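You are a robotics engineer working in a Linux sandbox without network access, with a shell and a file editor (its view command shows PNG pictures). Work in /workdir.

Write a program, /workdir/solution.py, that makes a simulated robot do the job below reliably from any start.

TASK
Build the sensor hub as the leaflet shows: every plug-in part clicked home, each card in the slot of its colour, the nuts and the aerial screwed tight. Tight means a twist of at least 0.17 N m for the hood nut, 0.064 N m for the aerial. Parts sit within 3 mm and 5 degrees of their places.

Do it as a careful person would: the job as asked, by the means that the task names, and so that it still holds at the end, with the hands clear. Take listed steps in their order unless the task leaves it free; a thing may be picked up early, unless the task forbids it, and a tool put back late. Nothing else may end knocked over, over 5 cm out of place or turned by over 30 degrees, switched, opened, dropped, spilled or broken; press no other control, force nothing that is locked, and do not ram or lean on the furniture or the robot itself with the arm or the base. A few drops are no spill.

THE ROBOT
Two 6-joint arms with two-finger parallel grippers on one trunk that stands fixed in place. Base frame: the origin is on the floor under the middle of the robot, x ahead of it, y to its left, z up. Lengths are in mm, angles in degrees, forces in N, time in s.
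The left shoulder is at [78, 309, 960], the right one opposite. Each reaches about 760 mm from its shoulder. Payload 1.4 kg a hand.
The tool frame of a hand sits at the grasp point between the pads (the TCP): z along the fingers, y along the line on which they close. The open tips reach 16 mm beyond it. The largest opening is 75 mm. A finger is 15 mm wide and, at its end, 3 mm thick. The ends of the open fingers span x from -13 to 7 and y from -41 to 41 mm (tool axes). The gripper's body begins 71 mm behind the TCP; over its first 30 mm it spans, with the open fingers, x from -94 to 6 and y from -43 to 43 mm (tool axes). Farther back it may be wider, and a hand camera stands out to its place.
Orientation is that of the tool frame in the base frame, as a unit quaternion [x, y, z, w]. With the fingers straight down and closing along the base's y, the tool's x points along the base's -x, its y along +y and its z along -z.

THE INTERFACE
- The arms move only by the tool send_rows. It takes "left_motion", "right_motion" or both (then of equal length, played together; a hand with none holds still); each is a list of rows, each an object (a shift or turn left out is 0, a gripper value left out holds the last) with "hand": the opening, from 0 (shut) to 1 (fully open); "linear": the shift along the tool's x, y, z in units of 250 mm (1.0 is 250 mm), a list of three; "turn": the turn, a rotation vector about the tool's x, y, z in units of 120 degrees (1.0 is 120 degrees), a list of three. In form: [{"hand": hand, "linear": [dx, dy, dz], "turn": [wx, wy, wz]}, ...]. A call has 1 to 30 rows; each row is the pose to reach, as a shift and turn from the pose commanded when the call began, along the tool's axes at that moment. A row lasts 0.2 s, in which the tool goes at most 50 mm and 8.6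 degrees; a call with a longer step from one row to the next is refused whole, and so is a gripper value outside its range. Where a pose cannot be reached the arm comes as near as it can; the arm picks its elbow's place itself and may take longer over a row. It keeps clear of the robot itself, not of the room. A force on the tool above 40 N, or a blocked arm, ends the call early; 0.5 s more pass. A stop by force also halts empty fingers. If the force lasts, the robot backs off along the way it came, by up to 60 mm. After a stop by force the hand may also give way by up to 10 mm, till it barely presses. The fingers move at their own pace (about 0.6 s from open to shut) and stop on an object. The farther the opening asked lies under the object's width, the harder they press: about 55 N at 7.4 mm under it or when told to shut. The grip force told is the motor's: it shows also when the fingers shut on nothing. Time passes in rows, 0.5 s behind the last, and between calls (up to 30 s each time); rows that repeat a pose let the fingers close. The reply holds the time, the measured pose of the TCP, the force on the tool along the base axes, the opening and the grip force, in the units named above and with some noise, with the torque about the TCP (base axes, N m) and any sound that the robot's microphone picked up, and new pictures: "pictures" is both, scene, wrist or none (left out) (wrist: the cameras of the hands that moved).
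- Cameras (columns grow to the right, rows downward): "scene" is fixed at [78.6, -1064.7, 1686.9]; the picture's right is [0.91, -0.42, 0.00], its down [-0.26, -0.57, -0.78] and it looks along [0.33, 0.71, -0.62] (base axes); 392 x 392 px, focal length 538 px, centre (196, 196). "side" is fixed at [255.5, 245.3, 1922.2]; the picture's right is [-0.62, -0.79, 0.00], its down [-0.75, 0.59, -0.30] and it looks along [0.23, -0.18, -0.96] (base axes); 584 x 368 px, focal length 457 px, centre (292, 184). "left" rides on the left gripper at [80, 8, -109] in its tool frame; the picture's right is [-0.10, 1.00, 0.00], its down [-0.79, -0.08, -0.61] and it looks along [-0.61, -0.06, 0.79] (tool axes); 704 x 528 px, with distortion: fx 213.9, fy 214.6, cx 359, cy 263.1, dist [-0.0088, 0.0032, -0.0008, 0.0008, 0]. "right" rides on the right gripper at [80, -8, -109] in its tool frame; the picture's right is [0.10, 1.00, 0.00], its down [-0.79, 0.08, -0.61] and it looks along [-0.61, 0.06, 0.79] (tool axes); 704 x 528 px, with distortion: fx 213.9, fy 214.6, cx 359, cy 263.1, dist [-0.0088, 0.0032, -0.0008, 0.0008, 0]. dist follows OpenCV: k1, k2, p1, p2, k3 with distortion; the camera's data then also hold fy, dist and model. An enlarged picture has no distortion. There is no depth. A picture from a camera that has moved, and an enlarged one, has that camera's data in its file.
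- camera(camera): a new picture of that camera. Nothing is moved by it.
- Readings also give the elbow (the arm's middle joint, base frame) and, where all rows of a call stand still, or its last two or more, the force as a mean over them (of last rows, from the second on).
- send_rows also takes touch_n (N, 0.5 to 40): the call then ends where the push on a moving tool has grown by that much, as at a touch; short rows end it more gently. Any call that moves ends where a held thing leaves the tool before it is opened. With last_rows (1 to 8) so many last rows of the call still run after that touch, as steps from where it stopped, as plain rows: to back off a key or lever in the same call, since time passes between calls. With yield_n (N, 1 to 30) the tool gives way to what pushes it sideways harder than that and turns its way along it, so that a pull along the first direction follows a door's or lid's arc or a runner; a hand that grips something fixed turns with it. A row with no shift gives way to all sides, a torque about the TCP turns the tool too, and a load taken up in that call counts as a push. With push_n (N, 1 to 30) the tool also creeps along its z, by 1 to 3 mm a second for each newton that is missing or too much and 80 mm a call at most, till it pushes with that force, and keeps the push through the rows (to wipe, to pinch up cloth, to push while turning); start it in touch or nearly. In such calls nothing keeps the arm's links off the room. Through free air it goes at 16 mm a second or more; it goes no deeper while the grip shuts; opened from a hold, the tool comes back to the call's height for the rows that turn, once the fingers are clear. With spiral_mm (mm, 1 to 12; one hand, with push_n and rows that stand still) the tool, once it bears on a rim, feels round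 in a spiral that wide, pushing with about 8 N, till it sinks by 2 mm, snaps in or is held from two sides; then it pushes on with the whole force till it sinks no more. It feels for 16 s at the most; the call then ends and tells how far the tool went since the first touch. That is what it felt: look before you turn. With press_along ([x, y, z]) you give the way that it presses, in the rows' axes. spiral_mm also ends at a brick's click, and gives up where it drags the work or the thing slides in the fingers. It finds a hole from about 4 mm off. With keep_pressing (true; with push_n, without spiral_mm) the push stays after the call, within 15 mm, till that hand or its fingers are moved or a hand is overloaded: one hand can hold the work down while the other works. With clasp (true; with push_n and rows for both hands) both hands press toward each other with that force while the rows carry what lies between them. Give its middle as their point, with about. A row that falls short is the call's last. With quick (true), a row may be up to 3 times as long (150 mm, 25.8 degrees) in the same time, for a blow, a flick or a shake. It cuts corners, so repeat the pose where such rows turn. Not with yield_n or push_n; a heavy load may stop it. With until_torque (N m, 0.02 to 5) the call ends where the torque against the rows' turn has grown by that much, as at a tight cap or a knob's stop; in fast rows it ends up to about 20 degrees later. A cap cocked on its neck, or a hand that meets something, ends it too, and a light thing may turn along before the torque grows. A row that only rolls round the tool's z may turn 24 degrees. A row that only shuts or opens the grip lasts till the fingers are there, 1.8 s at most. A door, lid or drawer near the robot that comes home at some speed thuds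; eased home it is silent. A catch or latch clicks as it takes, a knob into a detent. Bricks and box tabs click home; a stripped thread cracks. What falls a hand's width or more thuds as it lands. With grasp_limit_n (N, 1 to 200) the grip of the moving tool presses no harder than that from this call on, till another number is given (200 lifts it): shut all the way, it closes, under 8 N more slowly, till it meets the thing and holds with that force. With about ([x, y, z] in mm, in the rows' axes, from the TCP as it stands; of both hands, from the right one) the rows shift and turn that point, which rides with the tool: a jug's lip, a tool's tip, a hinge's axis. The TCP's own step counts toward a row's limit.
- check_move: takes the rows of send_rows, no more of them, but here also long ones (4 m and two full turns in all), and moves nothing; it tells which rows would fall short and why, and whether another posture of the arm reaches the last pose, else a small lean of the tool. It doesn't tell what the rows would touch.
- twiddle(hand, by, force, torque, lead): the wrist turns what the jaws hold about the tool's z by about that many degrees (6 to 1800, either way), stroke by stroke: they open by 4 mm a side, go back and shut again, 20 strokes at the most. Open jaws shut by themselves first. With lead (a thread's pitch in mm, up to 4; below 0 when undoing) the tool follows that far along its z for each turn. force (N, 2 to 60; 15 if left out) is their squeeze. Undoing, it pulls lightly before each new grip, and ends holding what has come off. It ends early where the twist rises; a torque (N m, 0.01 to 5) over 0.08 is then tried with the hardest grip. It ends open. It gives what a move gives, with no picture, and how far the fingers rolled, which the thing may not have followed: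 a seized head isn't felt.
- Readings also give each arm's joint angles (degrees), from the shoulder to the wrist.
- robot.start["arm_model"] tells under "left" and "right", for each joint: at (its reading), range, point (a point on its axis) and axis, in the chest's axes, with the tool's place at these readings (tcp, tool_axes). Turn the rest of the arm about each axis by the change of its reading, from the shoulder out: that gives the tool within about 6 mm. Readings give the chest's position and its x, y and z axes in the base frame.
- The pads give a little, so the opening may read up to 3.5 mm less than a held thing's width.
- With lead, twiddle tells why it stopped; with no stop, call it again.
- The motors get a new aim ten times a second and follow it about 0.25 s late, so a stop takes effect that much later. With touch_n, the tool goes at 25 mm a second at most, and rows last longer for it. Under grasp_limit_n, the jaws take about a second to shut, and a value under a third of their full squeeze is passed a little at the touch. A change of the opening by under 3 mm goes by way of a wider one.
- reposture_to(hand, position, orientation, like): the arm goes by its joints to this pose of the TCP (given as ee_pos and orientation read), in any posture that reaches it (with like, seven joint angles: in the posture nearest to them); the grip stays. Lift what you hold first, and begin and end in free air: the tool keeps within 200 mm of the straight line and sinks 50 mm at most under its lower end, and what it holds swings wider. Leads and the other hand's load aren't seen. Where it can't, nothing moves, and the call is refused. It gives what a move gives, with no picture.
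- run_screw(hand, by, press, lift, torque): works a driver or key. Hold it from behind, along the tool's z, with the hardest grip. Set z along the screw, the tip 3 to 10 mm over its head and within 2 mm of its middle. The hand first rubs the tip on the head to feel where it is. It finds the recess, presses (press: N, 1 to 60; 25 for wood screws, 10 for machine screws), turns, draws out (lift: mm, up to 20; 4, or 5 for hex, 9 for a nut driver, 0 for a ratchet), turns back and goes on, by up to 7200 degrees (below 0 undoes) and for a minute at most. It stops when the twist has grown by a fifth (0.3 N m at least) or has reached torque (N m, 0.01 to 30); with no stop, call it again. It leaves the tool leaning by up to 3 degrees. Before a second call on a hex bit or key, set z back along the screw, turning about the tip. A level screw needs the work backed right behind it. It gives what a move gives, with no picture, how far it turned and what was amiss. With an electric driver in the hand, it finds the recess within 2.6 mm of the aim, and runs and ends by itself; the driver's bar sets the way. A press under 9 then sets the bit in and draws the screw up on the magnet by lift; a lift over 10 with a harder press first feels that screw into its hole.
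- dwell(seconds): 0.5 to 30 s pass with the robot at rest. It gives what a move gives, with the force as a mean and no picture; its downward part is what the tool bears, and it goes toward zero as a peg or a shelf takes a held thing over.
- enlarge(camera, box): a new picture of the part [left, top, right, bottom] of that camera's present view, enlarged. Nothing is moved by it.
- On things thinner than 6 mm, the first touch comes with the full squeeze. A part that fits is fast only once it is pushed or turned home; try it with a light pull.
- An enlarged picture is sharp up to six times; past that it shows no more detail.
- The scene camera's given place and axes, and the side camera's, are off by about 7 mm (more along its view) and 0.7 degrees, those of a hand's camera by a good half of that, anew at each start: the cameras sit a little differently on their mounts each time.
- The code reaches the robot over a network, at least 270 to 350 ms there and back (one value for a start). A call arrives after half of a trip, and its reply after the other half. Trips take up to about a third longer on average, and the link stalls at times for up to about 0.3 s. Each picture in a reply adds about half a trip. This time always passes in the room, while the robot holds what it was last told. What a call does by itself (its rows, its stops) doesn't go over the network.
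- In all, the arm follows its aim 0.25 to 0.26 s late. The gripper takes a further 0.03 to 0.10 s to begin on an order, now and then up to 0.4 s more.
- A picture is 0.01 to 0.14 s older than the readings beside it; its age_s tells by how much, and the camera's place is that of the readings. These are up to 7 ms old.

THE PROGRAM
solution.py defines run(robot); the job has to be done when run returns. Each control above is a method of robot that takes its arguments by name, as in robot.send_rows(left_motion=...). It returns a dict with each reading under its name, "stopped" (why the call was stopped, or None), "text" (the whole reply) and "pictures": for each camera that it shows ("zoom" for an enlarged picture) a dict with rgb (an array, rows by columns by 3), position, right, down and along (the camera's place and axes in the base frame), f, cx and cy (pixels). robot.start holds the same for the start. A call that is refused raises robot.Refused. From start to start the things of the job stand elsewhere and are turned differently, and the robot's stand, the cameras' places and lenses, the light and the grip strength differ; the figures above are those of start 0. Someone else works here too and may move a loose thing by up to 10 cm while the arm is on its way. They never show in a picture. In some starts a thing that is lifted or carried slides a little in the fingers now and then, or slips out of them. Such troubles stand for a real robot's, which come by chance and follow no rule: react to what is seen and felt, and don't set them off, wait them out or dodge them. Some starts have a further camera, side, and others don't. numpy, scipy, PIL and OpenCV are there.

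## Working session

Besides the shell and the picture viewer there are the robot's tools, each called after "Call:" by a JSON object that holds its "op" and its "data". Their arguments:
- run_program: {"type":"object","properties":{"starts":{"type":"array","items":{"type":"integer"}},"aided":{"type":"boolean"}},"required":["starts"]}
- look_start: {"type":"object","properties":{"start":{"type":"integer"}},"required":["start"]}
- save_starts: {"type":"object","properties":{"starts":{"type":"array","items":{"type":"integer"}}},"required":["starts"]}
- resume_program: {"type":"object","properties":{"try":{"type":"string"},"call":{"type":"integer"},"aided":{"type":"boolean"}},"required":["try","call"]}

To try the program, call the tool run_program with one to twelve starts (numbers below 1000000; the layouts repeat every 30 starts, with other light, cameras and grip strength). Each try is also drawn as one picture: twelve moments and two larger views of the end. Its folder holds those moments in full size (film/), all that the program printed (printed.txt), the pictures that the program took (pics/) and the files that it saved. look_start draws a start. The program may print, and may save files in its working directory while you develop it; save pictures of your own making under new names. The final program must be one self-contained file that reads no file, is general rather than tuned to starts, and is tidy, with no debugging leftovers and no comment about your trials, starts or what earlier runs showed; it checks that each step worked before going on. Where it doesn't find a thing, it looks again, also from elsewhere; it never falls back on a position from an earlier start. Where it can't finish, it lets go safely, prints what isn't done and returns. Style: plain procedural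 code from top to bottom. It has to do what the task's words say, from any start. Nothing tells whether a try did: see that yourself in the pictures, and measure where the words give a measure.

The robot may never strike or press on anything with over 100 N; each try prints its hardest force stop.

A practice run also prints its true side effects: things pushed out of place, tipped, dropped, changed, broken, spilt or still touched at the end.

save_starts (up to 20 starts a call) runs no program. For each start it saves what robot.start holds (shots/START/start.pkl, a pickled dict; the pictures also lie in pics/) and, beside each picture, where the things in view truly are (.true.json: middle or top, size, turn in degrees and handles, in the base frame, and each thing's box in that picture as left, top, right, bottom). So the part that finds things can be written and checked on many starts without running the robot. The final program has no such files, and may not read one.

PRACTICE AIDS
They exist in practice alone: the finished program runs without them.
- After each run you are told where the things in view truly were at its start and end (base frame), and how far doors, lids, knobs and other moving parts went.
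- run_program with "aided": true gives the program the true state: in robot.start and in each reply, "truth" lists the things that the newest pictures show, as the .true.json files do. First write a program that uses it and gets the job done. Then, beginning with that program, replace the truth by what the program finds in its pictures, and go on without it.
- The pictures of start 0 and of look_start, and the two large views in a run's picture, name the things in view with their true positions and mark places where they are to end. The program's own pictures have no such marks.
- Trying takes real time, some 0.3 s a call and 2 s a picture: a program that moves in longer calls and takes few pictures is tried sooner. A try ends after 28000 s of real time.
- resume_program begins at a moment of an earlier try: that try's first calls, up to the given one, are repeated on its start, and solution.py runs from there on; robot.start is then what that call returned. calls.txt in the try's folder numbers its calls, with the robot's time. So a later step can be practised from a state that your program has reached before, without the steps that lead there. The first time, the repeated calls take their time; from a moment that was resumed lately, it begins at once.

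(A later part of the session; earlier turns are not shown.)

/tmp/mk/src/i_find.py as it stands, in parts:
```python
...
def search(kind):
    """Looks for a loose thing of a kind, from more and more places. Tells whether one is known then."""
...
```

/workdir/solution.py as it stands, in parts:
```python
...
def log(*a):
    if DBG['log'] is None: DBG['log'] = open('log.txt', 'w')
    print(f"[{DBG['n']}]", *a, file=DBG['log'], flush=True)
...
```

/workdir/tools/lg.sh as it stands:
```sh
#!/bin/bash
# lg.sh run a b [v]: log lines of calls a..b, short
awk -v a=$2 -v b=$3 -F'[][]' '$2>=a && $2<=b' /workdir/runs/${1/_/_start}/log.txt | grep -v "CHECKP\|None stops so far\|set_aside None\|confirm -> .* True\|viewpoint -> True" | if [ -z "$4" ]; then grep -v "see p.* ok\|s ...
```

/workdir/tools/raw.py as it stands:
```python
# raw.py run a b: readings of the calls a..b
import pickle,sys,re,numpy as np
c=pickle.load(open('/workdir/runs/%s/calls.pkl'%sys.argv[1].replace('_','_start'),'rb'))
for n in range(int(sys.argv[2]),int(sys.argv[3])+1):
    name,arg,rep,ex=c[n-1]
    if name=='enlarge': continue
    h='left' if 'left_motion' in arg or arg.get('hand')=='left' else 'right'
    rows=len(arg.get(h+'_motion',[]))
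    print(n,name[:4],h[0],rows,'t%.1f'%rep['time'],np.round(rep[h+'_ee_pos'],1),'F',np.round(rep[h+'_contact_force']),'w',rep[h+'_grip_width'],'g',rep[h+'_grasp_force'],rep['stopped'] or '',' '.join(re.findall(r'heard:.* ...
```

View /workdir/v/a.png

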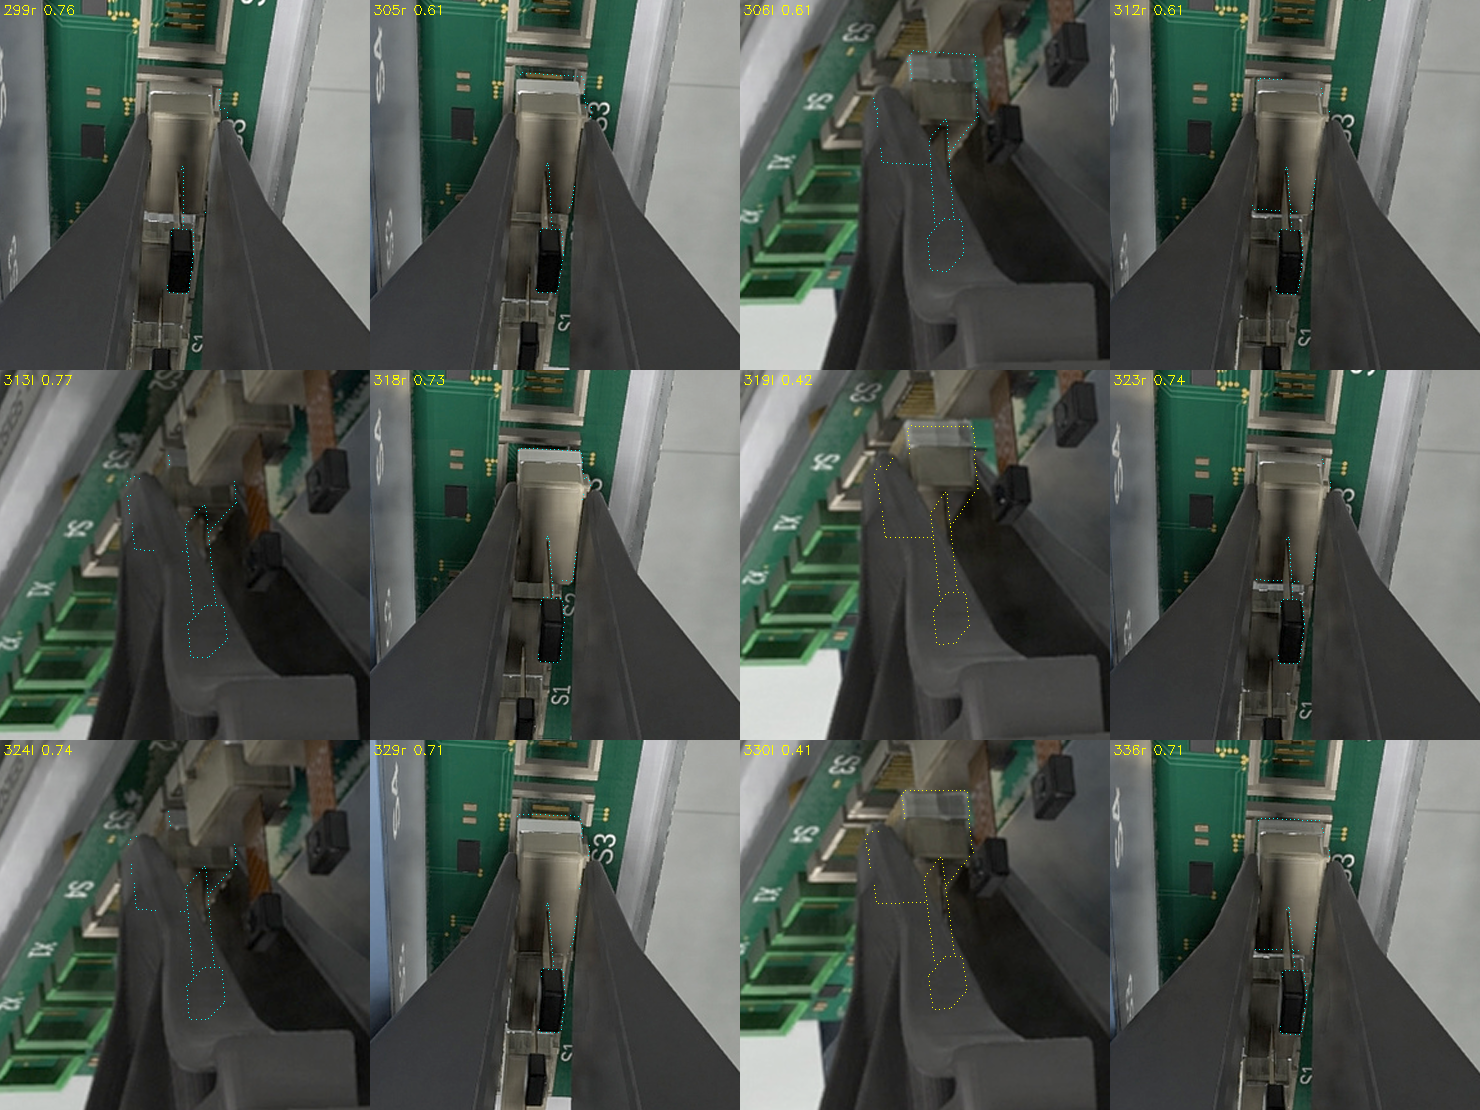

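```bash
cd /workdir; export OMP_NUM_THREADS=1 OPENBLAS_NUM_THREADS=1; sed -i "s/,' '.join(re.findall(r'heard:.\*',rep\['text'\])))/)/" tools/raw.py; python3 tools/raw.py 025_195 353 368; sed -n 354,366p runs/025_start195/calls.txt | cut -c1-200; cat dev/dbg.py
```

```text
353 send r 0 t687.0 [407.8 -58.6 798. ] F [2. 1. 0.] w 8.9 g 53.1 
354 send r 0 t689.6 [406.7 -59.4 793.2] F [ 0. -1.  4.] w 8.9 g 52.9 
355 send r 0 t695.5 [405.9 -56.8 788.5] F [1. 1. 4.] w 8.9 g 52.5 
357 send r 0 t700.5 [405.9 -57.3 789.2] F [-1. -1.  3.] w 8.9 g 52.7 
358 send r 0 t702.0 [406.6 -57.4 789.8] F [-0. -2. -1.] w 14.9 g 0.1 
359 send r 0 t703.3 [406.5 -56.6 789.8] F [-0.  1.  0.] w 9.5 g 53.3 
360 send r 0 t706.8 [406.  -56.4 789.4] F [0. 0. 3.] w 9.5 g 53.4 
361 send r 0 t708.3 [406.2 -57.2 789.2] F [ 1.  2. -1.] w 16.1 g 0.0 
362 send r 0 t709.6 [406.2 -57.2 789. ] F [2. 2. 0.] w 13.8 g 53.1 
363 send r 0 t713.2 [405.3 -58.4 787.1] F [-3. -2.  0.] w 13.8 g 53.0 
364 send r 0 t714.7 [406.  -59.1 795.9] F [-1.  1. -4.] w 13.8 g 53.1 
365 send r 0 t720.4 [406.  -59.  796.4] F [ 0.  2. -2.] w 13.8 g 53.1 
368 send r 0 t730.3 [406.  -58.8 797.5] F [ 1. -0. -3.] w 13.8 g 52.5 
354 689.6 s send_rows
355 695.5 s send_rows
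356 696.0 s enlarge
357 700.5 s send_rows
358 702.0 s send_rows
359 703.3 s send_rows
360 706.8 s send_rows
361 708.3 s send_rows
362 709.6 s send_rows
363 713.2 s send_rows
364 714.7 s send_rows
365 720.4 s send_rows
366 720.7 s enlarge


# ---------------------------------------------------------------- DEV
import pickle, time, os, traceback, json
np.set_printoptions(precision=2, suppress=True, linewidth=220)
DBG = {'n': 0, 'pic': 0, 'log': None, 'calls': []}
def log(*a):
    if DBG['log'] is None: DBG['log'] = open('log.txt', 'w')
    print(f"[{DBG['n']}]", *a, file=DBG['log'], flush=True)
def extra(r):
    return ' | '.join(l for l in r['text'].split('\n') if (not l.startswith(('left', 'right', 'time', 'chest')) or 'hand out' in l) and 'of its own' not in l)
_call = call
class TimeUp(BaseException): pass
def call(name, **kw):
    if now() > DBG.get('cap', 1e9): DBG['cap'] = 1e9; raise TimeUp()
    try: r = _call(name, **kw)
    except Exception as e:
        DBG['n'] += 1; log('REFUSED', name, str(e)[:200]); raise
    DBG['n'] += 1; DBG['r'] = r if 'left_ee_pos' in r else DBG.get('r')
    DBG['calls'].append((name, {k: v for k, v in kw.items() if not k.endswith('motion')}, {k: v for k, v in r.items() if k not in ('pictures', 'text')}, {h: dict(q=ARMS[h]['q'], aim=ARMS[h].get('aim')) for h in HANDS}))
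    if extra(r) or r.get('stopped'): log('   >', name, r.get('stopped'), extra(r))
    return r
_enlarged = enlarged
def enlarged(hand, corners):
    p = _enlarged(hand, corners); p['n'] = DBG['n']
    cv2.imwrite(f"p{p['n']:04d}.jpg", p['rgb'][..., ::-1], [cv2.IMWRITE_JPEG_QUALITY, 96, cv2.IMWRITE_JPEG_SAMPLING_FACTOR, cv2.IMWRITE_JPEG_SAMPLING_FACTOR_444])
    pickle.dump({**{k: v for k, v in p.items() if k != 'rgb'}, 'fits': [], 'arms': {h: (ARMS[h]['q'], ARMS[h]['width']) for h in HANDS}}, open(f"p{p['n']:04d}.pkl", 'wb'))
    return p
_fit = fit
def fit(picture, shape, guess, spread, others=(), search=12, start=None):
    r = _fit(picture, shape, guess, spread, others, search, start); DBG['fit'] = (guess, spread, others, search, r); return r
_fit.last = None
_correct = correct
def correct(rates, residual, noise, gate):
    DBG['chi'] = residual @ np.linalg.inv(rates @ WORLD['spread'] @ rates.T + noise) @ residual
    return _correct(rates, residual, noise, gate)
def kind_of(shape): return next((k for k, s in SHAPES.items() if s is shape), None)
_measure = measure
def measure(picture, shape, function, slots, others, *a, **k):
    DBG['chi'] = -1; t = time.process_time(); ok = _measure(picture, shape, function, slots, others, *a, **k)
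    guess, spread, others, search, (pose, share, found, noise) = DBG['fit']
    log(f"   see p{picture.get('n')} {picture['hand'][0]} {kind_of(shape)} {'ok' if ok else 'NO'} sh {share:.2f} chi {DBG['chi']:.0f} srch {search:.0f} d", twist(inv(guess) @ pose).round(1), 'sd', np.sqrt(np.diag(noise)).round(1), f'{time.process_time() - t:.1f}s')
    name = f"p{picture.get('n', 0):04d}.pkl"
    if os.path.exists(name):
        d = pickle.load(open(name, 'rb')); d['fits'].append(dict(kind=kind_of(shape), guess=guess, spread=spread, search=search, pose=pose, share=share, ok=ok, others=[(kind_of(s), T, len(s)) for s, T in others])); pickle.dump(d, open(name, 'wb'))
    return ok
def checkpoint(name):
    pickle.dump(({k: v for k, v in WORLD.items() if k != 'robot'}, ARMS, THINGS, DBG['n']), open(f'ck_{name}.pkl', 'wb')); pickle.dump([j['done'] for j in JOBS], open(f'jobs_{name}.pkl', 'wb')); log('CHECKPOINT', name, DBG['n'])
def restore(robot, path):
    w, a, t, DBG['n'] = pickle.load(open(path, 'rb')); WORLD.update(w, robot=robot); ARMS.update({h: {'stuck': np.zeros(6), **v} for h, v in a.items()}); THINGS[:] = t
    for j, d in zip(JOBS, pickle.load(open(path.replace('ck_', 'jobs_'), 'rb'))): j['done'] = d
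_recognise = recognise
def recognise(picture, thing, poses):
    t = time.process_time(); ok = _recognise(picture, thing, poses)
    log(f"  recog p{picture.get('n')} {thing['kind']} {len(poses)} {'YES' if ok else 'no'}", *([place_of(thing).round(), round(yaw_of(pose_of(thing))), round(lean_of(pose_of(thing)))] if ok else [p[:3, 3].round() for p in poses[:1]]), f'{time.process_time() - t:.1f}s')
    name = f"p{picture.get('n', 0):04d}.pkl"; d = pickle.load(open(name, 'rb'))
    d.setdefault('recog', []).append(dict(kind=thing['kind'], poses=poses, ok=ok, camera=camera_pose(picture['hand'], picture['q']))); pickle.dump(d, open(name, 'wb'))
    return ok
def force(hand):
    r = DBG['r']; return np.array(r.get(hand + '_mean force', r[hand + '_contact_force']))
def run(robot):
    try: main(robot)
    except TimeUp: log('TIME UP'); print('TIME UP; done:', *[j['kind'] for j in JOBS if j['done']])
    except Exception: log(traceback.format_exc()); print("CRASH", traceback.format_exc()[-90:])
    finally: pickle.dump(DBG['calls'], open('calls.pkl', 'wb')); checkpoint('end')
def now(): return DBG['r']['time'] if DBG.get('r') else 0
def traced(name, before=None, after=None):
    g = globals()[name]
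    def f(*a, **k):
        if before: log(f't{now():.0f} {name}', before(*a, **k))
        r = g(*a, **k)
        if after: log(f't{now():.0f}   {name} ->', after(r, *a, **k))
        return r
    globals()[name] = f
def pz(P): return f'{P[:3, 3].round(1)} yaw {yaw_of(P):.1f} lean {lean_of(P):.1f}'
def rel(job, thing): return twist(inv(goal_of(job)) @ pose_of(thing)).round(1)
traced('pick', lambda h, t, g: f"{h} {t['kind']} {g['use']} w{g['width']:.0f} open{g['opening']:.0f} tilt{180 - lean_of(pose_of(t) @ g['pose']):.0f} at {pz(pose_of(t))} q{joints_for(h, pose_of(t) @ g['pose']).round()}", lambda r, h, t, g: f"{r} width {ARMS[h]['width']}")
traced('put_down', lambda h, s: f"{h} {pz(s)}")
traced('close_on', None, lambda r, h, t, g: f"{r} width {ARMS[h]['width']} of {g['width']:.1f}")
traced('hand_over', lambda h, j: h, lambda r, *a: r)
traced('confirm', None, lambda r, h, t: f"{t['kind']} {r}")
traced('lose', lambda t: f"{t['kind']} {place_of(t).round()}")
traced('drag', lambda w: f"{pz(pose_of(the('chassis')))} to {pz(w[-1])}", lambda r, w: pz(pose_of(the('chassis'))))
traced('line_up', lambda h, j, t: f"{h} {j['kind']} goal {pz(goal_of(j))}", lambda r, h, j, t: f"{r} {rel(j, ARMS[h]['held']) if ARMS[h]['held'] else ''} q{ARMS[h]['q'].round()}")
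traced('settle', None, lambda r, h, p, w, t, point=None, *a: f"{vec(*miss_of(h, p, p[:3, 3] if point is None else point)).round(1)} F{force(h).round()}")
traced('bear', None, lambda r, h, p, point, *a: f"{vec(*miss_of(h, p, point)).round(1)} F{force(h).round()}")
traced('tuck_in', lambda h, j, t, c: f"{c} from {rel(j, ARMS[h]['held'])}", lambda r, h, j, *a: f"{rel(j, ARMS[h]['held'])} F{force(h).round()}")
traced('lower_in', None, lambda r, h, j, *a: f"{rel(j, ARMS[h]['held'])}")
traced('has_entered', None, lambda r, hs, j, t: f"{j['kind']} {r} {rel(j, t)}")
traced('push_home', None, lambda r, h, j, *a: f"{r} {rel(j, ARMS[h]['held'])}")
traced('screw_home', lambda h, j: f"range {turning_range(h, j)[[0, -1]]}", lambda r, h, j: f"{r}")
traced('twist_of', None, lambda r, h: f"{r:.2f} lag {(ARMS[h]['aim'] - resting(h)).round(1)} F{force(h).round()} T{DBG['r'][h + '_wrist_torque']} z {tool_pose(h)[:3, 3].round(1)} w {ARMS[h]['width']} g {DBG['r'][h + '_grasp_force']}")
traced('do_job', lambda j: f"===== {j['kind']} {j['pose'][:2, 3]}", lambda r, j: f"{j['kind']} DONE={j['done']} cpu {time.process_time():.0f}")
traced('set_aside', lambda h: ARMS[h]['held'] and ARMS[h]['held']['kind'])
traced('viewpoint', None, lambda r, *a, **k: r is not None)
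def start_no(): return int(os.getcwd().split('start')[-1].split('_')[0])
def do_jobs(kinds=None):
    for i, job in enumerate(JOBS):
        if not job['done'] and (kinds is None or job['kind'] in kinds) and (job['base'] == 'chassis' or the(job['base'])['home']):
            attempt(do_job, job); checkpoint(f'j{i:02d}')
    for hand in HANDS: park(hand)
    print('t', round(now()), 'cpu', round(time.process_time()), 'not:', *[j['kind'] for j in JOBS if not j['done'] and (kinds is None or j['kind'] in kinds)])
_is_caught = is_caught
def is_caught(hand, job):
    global play
    inner, seen = play, [rel(job, ARMS[hand]['held'])[:3]]
    def play(*a, **k): r = inner(*a, **k); seen.append(rel(job, ARMS[hand]['held'])[:3]); return r
    try: r = _is_caught(hand, job)
    finally: play = inner
    log(f"t{now():.0f} is_caught {r} span {norm((seen[1] - seen[2])[:2]):.1f}", *seen); log(f"NOTE tug{norm((seen[1] - seen[2])[:2]):.1f}h{seen[-1][2]:.1f}"); return r
```

```bash
cd /workdir; cat > ana/pushes.py <<'E'
import re,glob,sys,collections
rows=collections.defaultdict(list)
for f in sorted(sum([glob.glob(f'/workdir/runs/{r}_start*/log.txt') for r in sys.argv[1:]],[])):
    run=f.split('/')[3].replace('_start','_'); w=h=None; kind=None; snaps=[]
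    for l in open(f):
        if m:=re.search(r'pick (\w+) (\w+) fit w(\d+) open\d+ tilt(-?\d+)',l): hand,kind,w0,tilt=m.groups()
        if m:=re.search(r'pick -> True width ([\d.]+)',l): w=float(m[1])
        if m:=re.search(r'^\[(\d+)\].*has_entered -> (\w+) True \[(.*)\]',l): n0=int(m[1]); h=float(m[3].split()[2]); kind=m[2]
        if (m:=re.search(r'^\[(\d+)\].*push_home -> (\w+) \[(.*)\]',l)) and kind in('relay','fuse','flex','terminal'):
            rows[kind].append(f"{run[2:]}{hand[0]}:w{w-int(w0):+.1f}t{tilt}h{h}>{m[3].split()[2]}c{int(m[1])-n0}{'' if m[2]=='True' else 'FAIL'}")
for k,v in rows.items(): print(k,len(v),' '.join(v))
E
python3 ana/pushes.py 023 024 025
```

```text
Traceback (most recent call last):
  File "/workdir/ana/pushes.py", line 10, in <module>
    rows[kind].append(f"{run[2:]}{hand[0]}:w{w-int(w0):+.1f}t{tilt}h{h}>{m[3].split()[2]}c{int(m[1])-n0}{'' if m[2]=='True' else 'FAIL'}")
                                                                                                     ^^
NameError: name 'n0' is not defined. Did you mean: 'w0'?
```

```bash
cd /workdir; sed -i "s/w=h=None; kind=None; snaps=\[\]/w=h=None; kind=None; n0=0/; s/if (m:=re.search(r'^\\\\\[(\\\\d+)\\\\\].\*push_home/if h is not None and (m:=re.search(r'^\\\\[(\\\\d+)\\\\].*push_home/" ana/pushes.py; python3 ana/pushes.py 023 024 025
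```

```text
relay 9 4_60l:w-1.0t28h4.4>-0.7c1 4_60l:w-0.6t20h4.4>-0.6c2 4_60l:w-1.1t10h4.5>1.3c1 4_62r:w-0.9t0h3.7>-2.8c3 4_62l:w-0.8t28h4.7>1.2c1 4_62l:w-0.9t28h4.5>0.9c1 4_75r:w-1.1t0h3.8>-2.1c3 4_75r:w-1.1t0h5.3>1.5c1 4_75l:w-1.1t20h5.0>0.8c1
fuse 17 4_60r:w-1.2t0h2.5>2.8c6FAIL 4_60r:w-1.2t0h2.4>2.5c6FAIL 4_60r:w-1.2t0h1.0>1.6c10FAIL 4_62l:w-1.3t20h4.5>0.4c22 4_62r:w-1.1t28h0.5>0.2c7FAIL 4_62r:w-1.1t28h0.5>-4.1c15 4_75r:w-1.1t0h5.0>-0.4c22 4_75l:w-1.3t10h0.7>-0.8c7FAIL 4_75l:w-1.3t10h2.4>2.2c5FAIL 4_75l:w-1.3t10h-1.3>-1.3c7FAIL 4_75l:w-1.3t10h5.2>7.1c3FAIL 4_75l:w-1.3t10h2.8>3.3c3FAIL 4_75l:w-1.3t10h4.7>4.9c3FAIL 4_75r:w-1.1t0h4.7>-0.2c31 5_190r:w-1.1t0h6.6>0.4c19 5_190l:w-1.2t20h6.6>-0.c39 5_195r:w-1.0t0h0.2>-1.5c7FAIL
flex 18 5_212l:w+1.0t0h1.2>2.8c3 5_212r:w-1.2t0h1.2>-1.c23 5_212r:w+1.1t0h2.0>2.7c3FAIL 5_212r:w+1.1t0h1.3>2.c3FAIL 5_212r:w+1.1t0h1.4>2.1c3FAIL 5_212r:w+1.1t0h1.3>2.3c3FAIL 5_212r:w+1.1t0h1.2>1.8c3FAIL 5_212r:w+1.1t0h0.9>3.9c3 5_212r:w-1.4t28h0.9>-1.2c21 5_214l:w-1.1t0h0.7>0.c17 5_214l:w-1.0t0h0.7>-0.6c54 5_214r:w-1.2t0h0.7>0.3c71 5_214r:w-1.1t28h0.7>-1.4c102 5_218r:w-1.2t28h0.2>0.2c19 5_218r:w-0.4t0h0.2>0.1c36 5_218r:w-1.0t0h0.2>-0.9c55 5_218r:w+1.1t0h2.1>2.4c3FAIL 5_218r:w-1.2t0h3.0>0.c2
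terminal 11 5_212r:w-1.3t0h0.9>-0.1c38 5_212r:w-1.1t0h0.9>-1.3c63 5_212r:w-1.0t0h-0.0>-1.c7FAIL 5_212r:w-1.0t0h0.3>-0.4c7FAIL 5_212r:w-1.0t0h0.3>3.4c32 5_214r:w-1.1t0h0.7>-2.2c122 5_214r:w-1.1t0h0.7>-1.1c145 5_214r:w-1.3t0h2.5>-1.3c1 5_218r:w-1.2t0h3.0>-0.3c19 5_218r:w-1.1t28h3.8>0.2c1 5_218r:w-1.0t0h5.0>0.9c1
```

```bash
cd /workdir; export OMP_NUM_THREADS=1 OPENBLAS_NUM_THREADS=1; for r in 024_60 024_62 024_75; do grep -n "fuse" runs/${r/_/_start}/log.txt | grep -E "=====|push_home|DONE|pick " | cut -d: -f2- | cut -c1-110; done
```

```text
[67] t121 pick right fuse fit w10 open26 tilt0 at [ 399.4 -118.9  740. ] yaw -14.8 lean 0.0 q[24. 46. 91. 39. 
[396] t841 do_job ===== fuse [82. -3.]
[396] t841 pick right fuse fit w10 open26 tilt0 at [ 427.5 -194.   740. ] yaw -89.6 lean 0.0 q[  9.  38. 107. 
[509] t1102 pick right fuse fit w10 open26 tilt0 at [ 441.7 -180.8  740. ] yaw 0.7 lean 0.0 q[16. 53. 79. 46. 
[592] t1284 pick right fuse fit w10 open26 tilt0 at [ 441.6 -183.1  740. ] yaw -61.3 lean 0.0 q[11. 46. 92. 40
[324] t710 do_job ===== fuse [82. -3.]
[324] t710 pick left fuse fit w26 open42 tilt20 at [404.4 322.5 740. ] yaw 97.9 lean 0.0 q[ -4.  28. 123.  11.
[345] t761   do_job -> fuse DONE=True cpu 134
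[345] t761 do_job ===== fuse [42. -3.]
[345] t761 pick right fuse fit w26 open42 tilt28 at [ 607.1 -126.8  740. ] yaw 80.0 lean 0.0 q[ 21.  62.  60. 
[382] t850   do_job -> fuse DONE=True cpu 148
[80] t145 pick right fuse fit w10 open26 tilt0 at [468.4 -83.  740. ] yaw -23.5 lean 0.0 q[24. 59. 64. 53. 87.
[317] t692 do_job ===== fuse [82. -3.]
[317] t692 pick right fuse fit w10 open26 tilt0 at [ 456.9 -210.6  740. ] yaw 90.1 lean 0.0 q[  6.  41. 101.  
[338] t748   do_job -> fuse DONE=True cpu 136
[338] t748 do_job ===== fuse [42. -3.]
[338] t748 pick left fuse fit w26 open42 tilt10 at [285.2 360.5 740. ] yaw 158.9 lean 0.0 q[-19.  16. 142.  16
[469] t1058 pick right fuse fit w10 open26 tilt0 at [282.7 -35.1 740. ] yaw 89.2 lean 0.0 q[ 55.  38. 106.  32
[489] t1107   do_job -> fuse DONE=True cpu 194
```

```bash
cd /workdir; export OMP_NUM_THREADS=1 OPENBLAS_NUM_THREADS=1; W=120 tools/lg.sh 024_62 355 382 | grep -v "see p"; python3 tools/raw.py 024_62 358 381; W=120 tools/lg.sh 024_60 400 445 | grep -v -E "see p|settle|bear"; python3 tools/raw.py 024_60 408 425
```

```text
[358] t794 settle -> [0.4 -0.1 0.3] F[0 0 0]
[358] t794 line_up -> ['right', 'left'] [0.3 0.2 14.9 -0.1 0.3 -179.9] q[40 29 108 17 109 41]
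[360] t794 tuck_in [-1 -1] from [-0.8 -1.7 14.2 0.1 -0.8 -179.6]
[361] t800 settle -> [0.7 3.1 0.6] F[0 -1 1]
[362] t802 bear -> [0.6 -0.7 0.2] F[-1 -0 5]
[363] t808 tuck_in -> [-2.5 -3.4 -0.9 -1.6 -1.4 -179.8] F[-0 -1 2]
[365] t808 has_entered -> fuse True [-0.8 -0.5 0.5 -1.4 -1.9 -179.3]
[372] t828 push_home -> False [-0.1 0.4 0.2 -0.1 0.3 -179.6]
[373] > send_rows None heard: pop
[375] t829 tuck_in [-1 1] from [1.4 -0.8 9.4 4.3 -1.4 178.4]
[378] t839 settle -> [1.6 4.4 1.1] F[0 -0 -1]
[379] t841 bear -> [1.4 -3.1 0.2] F[0 0 1]
[380] > send_rows None heard: snap
[380] t847 tuck_in -> [-0.9 -2.2 -4.1 -0.1 0.9 179.7] F[0 1 3]
[380] t847 push_home -> True [-0.9 -2.2 -4.1 -0.1 0.9 179.7]
[382] t850 do_job -> fuse DONE=True cpu 148
[382] t850 do_job ===== hood [0 24]
[382] t850 pick right hood fit w56 open72 tilt56 at [727.8 -292.7 739.7] y-45.1 l0.1 q[-7 72 38 22 50 -34]
358 send r 0 t793.7 [408.7 -37.  823.9] F [0. 0. 0.] w 24.9 g 58.3 
361 send r 0 t799.8 [408.5 -36.5 821.4] F [ 0. -1.  1.] w 24.9 g 58.2 
362 send r 0 t802.1 [407.5 -36.9 815.4] F [-1. -0.  5.] w 24.9 g 57.1 
363 send r 0 t808.2 [407.1 -35.6 809.3] F [-0. -1.  2.] w 24.9 g 58.1 
366 send r 0 t815.0 [407.3 -35.8 809.2] F [-2. -1.  3.] w 24.9 g 58.0 
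367 send r 0 t816.5 [408.  -36.5 810.2] F [ 0.  0. -1.] w 30.7 g 0.1 
368 send r 0 t817.8 [408.  -36.6 810.1] F [-0.  0.  0.] w 24.6 g 58.2 
369 send r 0 t821.3 [407.5 -36.4 809.2] F [-2. -0.  2.] w 24.6 g 58.5 
370 send r 0 t822.8 [408.2 -36.4 809.9] F [0. 0. 0.] w 30.5 g 0.2 
371 send r 0 t824.1 [408.3 -36.6 809.9] F [ 1. -0. -0.] w 24.9 g 57.7 
372 send r 0 t827.7 [407.  -35.8 809.2] F [-1. -1.  2.] w 24.9 g 58.4 
373 send r 0 t829.2 [408.8 -38.5 822.9] F [-0. -0. -1.] w 24.9 g 58.1 
376 send r 0 t836.2 [411.6 -34.7 819.6] F [-1. -2.  0.] w 24.9 g 57.8 
377 send r 0 t837.5 [412.9 -34.3 820.8] F [ 0. -0.  0.] w 24.9 g 58.3 
378 send r 0 t838.8 [413.2 -34.  820.8] F [ 0. -0. -1.] w 24.9 g 58.1 
379 send r 0 t841.3 [410.8 -34.8 810.9] F [0. 0. 1.] w 24.9 g 57.9 
380 send r 0 t847.3 [409.4 -34.4 808.1] F [0. 1. 3.] w 24.9 g 58.4 
381 send r 0 t848.8 [410.1 -35.2 808.9] F [ 0. -0.  0.] w 39.8 g 0.0 
[404] t860 pick -> True width 8.8
[404] t860 line_up right fuse goal [397.9 -61.4 766.7] y-90.5 l0.2
[409] t877 line_up -> ['right', 'left'] [1 0.5 14.5 -0.1 -0.3 180 ] q[40 46 80 50 88 -50]
[411] t877 tuck_in [-1 -1] from [2.1 -0.7 10.3 9.5 -0.6 179.5]
[414] t891 tuck_in -> [-14 -17.1 -3.4 4.5 5.7 179.5] F[-2 -0 4]
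[416] t891 has_entered -> fuse False [-16.9 -19.1 -2.3 4.6 5.3 179.8]
[419] t896 tuck_in [1 -1] from [-18.4 -17.6 15.7 2.1 2.9 177.4]
[423] t911 tuck_in -> [-0.7 -1.6 2 0.7 0.7 179.6] F[-2 -1 4]
[425] t911 has_entered -> fuse True [-0.6 0.3 2.5 -1.7 -0.2 179.9]
[426] STAGE 10 [-0.8 2.1 1.4 -0.5 -0.8 179.8] [0 1 10]
[427] STAGE 13 [-1.2 1.6 1 -0.2 -0.7 179.8] [1 1 13]
[428] STAGE 16 [-1.2 1.6 0.3 -0.2 -0.6 179.8] [0 1 15]
[431] t929 push_home -> False [-1 1.9 2.8 0.4 -0.8 179.9]
[434] t931 tuck_in [1 1] from [1 -0.7 11.1 9.4 -2.5 -176.4]
[439] t948 tuck_in -> [0.7 2.1 5.3 0.5 0.9 -179.8] F[-1 1 5]
[441] t948 has_entered -> fuse False [1.9 2.7 6.7 -1.5 1.8 -179.7]
[444] t952 tuck_in [-1 1] from [3.8 0.5 10.6 -0.9 1.3 -179.9]
409 send r 0 t876.6 [408.1 -45.7 803.2] F [2. 0. 1.] w 8.8 g 54.7 
412 send r 0 t882.1 [409.  -41.2 800.1] F [-4. -3.  0.] w 8.8 g 54.5 
413 send r 0 t884.8 [408.9 -41.2 795.8] F [2. 1. 2.] w 8.8 g 55.0 
414 send r 0 t890.8 [392.5 -27.4 788.6] F [-2. -0.  4.] w 8.8 g 54.5 
417 send r 0 t895.7 [392.5 -30.6 804.3] F [-1. -1. -1.] w 8.8 g 55.1 
420 send r 0 t901.5 [410.8 -47.5 800.3] F [ 3.  3. -0.] w 8.8 g 55.0 
421 send r 0 t902.8 [410.8 -46.1 802.1] F [ 1.  0. -0.] w 8.8 g 54.5 
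422 send r 0 t905.1 [407.8 -47.3 794.3] F [-1. -3.  1.] w 8.8 g 54.9 
423 send r 0 t911.1 [407.5 -46.9 790.7] F [-2. -1.  4.] w 8.8 g 55.0 
```

```bash
cd /workdir; export OMP_NUM_THREADS=1 OPENBLAS_NUM_THREADS=1; for s in 245 249 252 256; do python3 tools/ev.py 025_$s | cut -c1-900; done
```

```text
025_start245 surveyed@51 relay:rf0 > relay:lf0 > terminal:rf0 > nut:lf0 > nut:lf0 > DRAG [403. 0.5] 
  [148] t271 HOOD hood:rf20 e!174[-1.4 2. 11.9 e!185[-2.2 0.8 11.2 0 E 
  [198] t353 NUT nut:lf0 {tug5.3h6.0} E <left@276> <left@283> <left@290> <left@297> <left@305> <left@314> <left@322> <left@329> <left@336> <left@343> <left@352> <left@359> s!364 lose(nut)@366 nut:lf0 {tug3.1h13.3} e!391[1.4 0.3 11.8 {tug4.3h21.4} e!402[6.6 0.5 22.1 > nut:lf0 {tug4.9h12.8} e!438[1.4 0.9 12.4 {tug3.9h19.4} e!450[5.3 1.2 20.1 {tug7.4h24.0} > nut:lf0 {tug3.2h13.4} e!493[2. 1. 12.4 {tug2.9h13.4} e!507[1.5 0.7 13.3 {tug6.3h11.2} {tug4.1h12.2} e!530[0.4 1.7 11.9 {tug5.4h21.0} e!541[4.7 0.3 20.4 {tug8.9h24.1} > **NOTDONE** 
  [561] t1036 NUT nut:lf0 > nut:lf0 > nut:rf0 lose(nut)@594!595 nut:lf0 > nut:rf0
025_start249 surveyed@50 yellow:lg27 > red:lg44 > relay:lf0 > fuse:lf0 > flex:lf0 > flex:lf0 > DRAG [423.5 200.] 
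  [160] t288 HOOD hood:rf51 lose(hood)@163!164 hood:rf51 E 
  [197] t360 NUT nut:lf0 {tug3.7h5.5} E <tq@269> <left@281> S 
  [296] t576 NUT nut:lr44 > nut:lf0 {tug3.5h5.1} E <left@399> <left@406> <left@414> <left@421> <left@429> <left@437> <left@444> <left@452> S 
  [468] t908 AERIAL aerial:rf0 > aerial:lf1 {tug4.2h3.5} E s!523 lose(aerial)@525 lose(aerial)@540 aerial:lr36 >
025_start252 lose(flex)@51 surveyed@54 relay:rf0 > flex:lf0 > terminal:rf10 > terminal:lf0 > nut:rf0 > DRAG [434.6 -25.2] 
  [147] t270 HOOD flex:rf20 > hood:rf44 > hood:rf0 e!204[-20.4 7.1 8.9 e!211[-20.3 7.5 9. e!218[-20.9 6.1 10.8 e!226[-21.2 4.8 7.3 e!233[-21.5 4.4 7.6 e!241[-22.1 2.1 8.5 e!248[-21.3 3.1 7.8 e!255[-21.2 2.5 7.2 > hood:rf20 E 
  [289] t510 NUT nut:lf0 {tug2.7h5.3} E <left@360> <left@369> <left@378> <left@385> <left@392> <left@404> <left@416> <left@423> <left@430> <left@437> s!442 lose(nut)@444 nut:rf0 > lose(nut)@460 lose(nut)@463 nut:rf0 > nut:rf0 > nut:lr36 > nut:lf0 > nut:lf0 {tug2.9h14.3} e!559[6.1 -1.2 21.3 {tug5.0h25.7} e!570[8.7 -1.3 25.4 > lose(nut)@581 nut:lf0 > **NOTDONE** 
  [607] t1180 NUT nut:lf0 >
025_start256 surveyed@50 flex:rf0 > terminal:rf0 > nut:rf0 lose(nut)@83!83 DRAG [432.7 -16.6] 
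  [102] t180 HOOD hood:rf10 e!129[1.2 3. 11. E 
  [142] t251 NUT nut:lf0 {tug3.2h5.9} E <tq@220> <left@233> S 
  [248] t484 NUT nut:rf0 {tug4.6h6.0} E <left@333> <left@340> <left@347> <left@354> <left@361> <left@368> <left@375> <left@382> <left@389> <left@396> <left@404> s!409 lose(nut)@411 **NOTDONE** 
  [486] t965 AERIAL aerial:rf1 {tug4.3h1.4} E S
```

```bash
cd /workdir; export OMP_NUM_THREADS=1 OPENBLAS_NUM_THREADS=1; W=200 tools/lg.sh 025_245 218 300 | grep -v -E "see p|settle" | cut -c1-190; python3 tools/raw.py 025_245 266 284;  W=200 tools/lg.sh 025_249 218 296 | grep -v -E "see p|settle" | cut -c1-190
```

```text
[219] t396 bear -> [1.1 8.1 0.6] F[-2 2 9]
[219] t396 lower_in -> [-0.9 0.5 7.6 -0.5 -0.8 179 ]
[222] t401 is_caught True span 5.3 [-0.9 0.5 7.6] [1.9 -0.4 9.7] [-3 1.5 5 ] [-0.3 0.7 6 ]
[222] NOTE tug5.3h6.0
[224] t401 has_entered -> nut True [-0.3 1.2 5.9 -2.7 -0.9 179.5]
[224] t401 screw_home range [185 -50]
[227] t413 twist_of -> 0.02 lag [0 -0.4 0.7 -0.3 0.2 -0.6] F[4 -2 2] T[0.12, 0.33, 0.08] z [429.9 125.6 850.2] w 22.8 g 33.6
[233] t428 twist_of -> -0.04 lag [0 -0.6 0.5 0.1 -0.1 -0.2] F[1 -1 -1] T[-0.03, 0.06, 0.05] z [429.8 125.8 844.2] w 23.4 g 33.5
[238] t440 twist_of -> 0.03 lag [-0.1 -0.4 0.4 0.1 -0.1 -0.6] F[2 -2 2] T[-0.05, 0.02, 0.01] z [429.1 125.5 845.2] w 22.9 g 32.7
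[245] t457 twist_of -> -0.02 lag [-0.2 -0.3 0.5 -0 -0.3 -0.3] F[3 -2 1] T[0.04, 0.24, 0.05] z [429.3 124.6 846.5] w 22.3 g 32.6
[250] t469 twist_of -> -0.01 lag [-0.2 -0.4 0.6 -0.1 -0.2 -0.4] F[2 -3 2] T[-0.03, 0.14, 0.03] z [429.3 124.9 845.9] w 22.6 g 32.4
[255] t482 twist_of -> 0.04 lag [0 -0.7 0.9 -0.4 -0.1 -0.7] F[1 -1 1] T[-0.16, -0.16, 0.06] z [429.7 126 845.1] w 23.2 g 33.1
[261] t495 twist_of -> 0.03 lag [-0 -0.4 0.6 -0.1 -0.2 -0.6] F[1 1 2] T[-0.17, -0.04, 0.03] z [429.8 125.7 846.3] w 22.8 g 33.8
[266] t507 twist_of -> 0.08 lag [-0.1 -0.7 0.7 -0.2 -0.5 -0.9] F[2 -2 -1] T[-0.14, -0.14, 0.06] z [429.5 126 844.9] w 22.3 g 32.3
[271] t520 twist_of -> 0.08 lag [-0.1 -0.6 1.1 -0.7 -0.2 -0.9] F[2 -0 1] T[-0.07, -0.15, 0.06] z [429 125.3 846.7] w 21.6 g 31.5
[276] > send_rows stopped in row 12 (left hand): the held thing left the tool
[282] t544 twist_of -> 0.11 lag [-0.1 1.1 -0.4 0.8 0.3 -1 ] F[-2 1 1] T[-0.01, -0.12, 0.05] z [429.5 127.6 844.1] w 21.6 g 32.0
[283] > send_rows stopped in row 7 (left hand): the held thing left the tool
[289] t556 twist_of -> 0.11 lag [-0.1 1.4 -0.5 0.9 0.3 -1 ] F[-0 -1 2] T[0.05, 0.09, 0.05] z [429.9 127.5 845.4] w 21.8 g 31.4
[290] > send_rows stopped in row 7 (left hand): the held thing left the tool
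[296] t570 twist_of -> 0.13 lag [-0 1.1 -0.4 0.7 0.3 -1.1] F[-2 1 1] T[0.01, -0.19, 0.11] z [429.4 128.1 844.3] w 22.1 g 31.7
[297] > send_rows stopped in row 8 (left hand): the held thing left the tool
266 send r 0 t507.3 [ 261.7 -534.4  994.8] F [-1.  0.  0.] w 74.4 g 0.0 
267 send r 0 t508.6 [ 261.5 -534.6  994.8] F [-1.  1.  0.] w 74.4 g 0.0 
268 send r 0 t512.3 [ 261.6 -534.6  994.8] F [-0.  0.  0.] w 74.4 g 0.0 
269 send r 0 t513.9 [ 261.5 -534.6  994.8] F [-1.  0.  0.] w 74.4 g 0.0 
270 send r 0 t515.9 [ 261.6 -534.6  994.8] F [-0.  1.  1.] w 74.4 g 0.1 
271 send r 0 t519.9 [ 261.6 -534.6  994.8] F [ 0.  1. -1.] w 74.4 g 0.1 
272 send r 0 t521.2 [ 261.5 -534.6  994.8] F [-0.  0. -0.] w 74.4 g 0.2 
273 send r 0 t524.9 [ 261.6 -534.6  994.8] F [-0. -0. -1.] w 74.4 g 0.1 
274 send r 0 t526.4 [ 261.5 -534.6  994.8] F [0. 0. 1.] w 74.4 g 0.1 
275 send r 0 t528.3 [ 261.5 -534.6  994.7] F [ 0.  1. -0.] w 74.4 g 0.0 
276 send r 0 t531.5 [ 261.7 -534.5  994.9] F [ 1. -1.  0.] w 74.4 g 0.1 stopped in row 12 (left hand): the held thing left the tool; the commanded pose is now the measured one
277 send r 0 t533.0 [ 261.6 -534.7  994.8] F [ 0.  0. -0.] w 74.4 g 0.0 
278 repo l 0 t534.1 [441.7  99.9 846.6] F [-0.  1.  1.] w 49.5 g 0.1 
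279 send r 0 t537.3 [ 261.5 -534.7  994.8] F [-0.  1.  1.] w 74.4 g 0.0 
280 send r 0 t538.8 [ 261.6 -534.7  994.8] F [-0.  0.  0.] w 74.4 g 0.0 
281 send r 0 t540.9 [ 261.6 -534.7  994.8] F [0. 0. 0.] w 74.4 g 0.0 
282 send r 0 t543.5 [ 261.6 -534.7  994.8] F [-0. -1. -0.] w 74.4 g 0.1 
283 send r 0 t545.6 [ 261.9 -534.4  994.8] F [ 0.  0. -1.] w 74.4 g 0.0 stopped in row 7 (left hand): the held thing left the tool; the commanded pose is now the measured one
284 send r 0 t547.1 [ 261.6 -534.7  994.8] F [-0. -0.  1.] w 74.4 g 0.0 
[221] t411 bear -> [1.8 5.3 0.6] F[1 1 10]
[221] t411 lower_in -> [-1.8 0.4 4.7 -0.2 -0.8 148.9]
[224] t416 is_caught True span 3.7 [-1.8 0.4 4.7] [0.7 0.7 5.6] [-2.9 -0.3 4.6] [0.3 0.7 5.5]
[224] NOTE tug3.7h5.5
[226] t416 has_entered -> nut True [-0.1 1.2 5.2 -1.4 -0.7 149 ]
[226] t416 screw_home range [155 -85]
[229] t429 twist_of -> 0.11 lag [-0.1 -0.4 0.6 -0.3 0.5 -1.1] F[1 -0 2] T[-0.22, -0.19, 0.08] z [446.6 325.3 847.8] w 21.6 g 33.8
[234] t442 twist_of -> 0.02 lag [-0.2 -0.3 0.4 -0.1 0.3 -0.5] F[3 -1 1] T[-0.01, 0.05, 0.08] z [445.8 324.4 844.8] w 23.2 g 32.7
[239] t454 twist_of -> 0.07 lag [-0.1 -0.6 0.8 -0.5 0.5 -0.8] F[1 -0 1] T[-0.14, -0.31, 0.06] z [445.8 324.3 844.2] w 23.4 g 34.4
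[244] t467 twist_of -> 0.11 lag [-0.1 -0.9 0.7 -0.2 0.5 -1 ] F[-0 -1 1] T[-0.14, -0.29, 0.11] z [445.6 324.3 842.4] w 21.7 g 33.5
[249] t480 twist_of -> 0.05 lag [-0.2 -0.6 0.8 -0.5 0.5 -0.7] F[1 -1 1] T[-0.03, -0.09, 0.03] z [445.7 324.2 844.4] w 23.3 g 34.5
[254] t494 twist_of -> 0.05 lag [-0.1 -0.6 0.7 -0.4 0.5 -0.7] F[3 0 0] T[-0.07, 0.02, 0.08] z [445.9 324.5 844.3] w 23.2 g 34.6
[259] t506 twist_of -> 0.09 lag [-0.1 -0.7 0.7 -0.2 0.5 -0.9] F[1 -1 2] T[-0.16, -0.28, 0.09] z [446.1 324.5 843.5] w 21.3 g 33.2
[264] t518 twist_of -> 0.09 lag [-0.2 -0.6 0.9 -0.6 0.5 -0.9] F[1 -1 3] T[-0.04, -0.36, 0.05] z [445.9 324.2 844.7] w 23.1 g 33.8
[269] > send_rows stopped in row 4 (left hand): the torque grew by the amount asked
[275] t537 twist_of -> 0.10 lag [-0.2 1.2 -0.1 -0.7 -0.3 -1 ] F[2 -1 0] T[-0.03, 0.44, 0.07] z [445 325.8 845.3] w 21.8 g 33.8
[276] t540 twist_of -> 0.19 lag [-0.1 -0.4 0.7 -0.3 0.7 -1.5] F[1 -1 2] T[-0.08, -0.26, 0.15] z [445.9 324.7 845.3] w 21.7 g 33.5
[281] > send_rows stopped in row 9 (left hand): the held thing left the tool
[287] t562 twist_of -> 0.47 lag [0.1 1 -0.1 -0 0.9 -3.1] F[-2 -1 -1] T[-0.06, -0.08, 0.4] z [444.1 326.8 843.9] w 23.3 g 36.2
[293] t571 twist_of -> 0.56 lag [-0.2 1.3 -0.7 0.7 1.1 -3.6] F[-0 -1 -0] T[-0.18, 0.19, 0.4] z [444.9 325.1 843.8] w 23.0 g 37.9
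[294] t573 screw_home -> True
[296] t576 do_job -> nut DONE=True cpu 84
[296] t576 do_job ===== nut [125 0]
[296] t576 pick left nut rough w24 open40 tilt44 at [704.2 251.1 740 ] y-12.8 l0.1 q[5 73 48 16 96 3]
```

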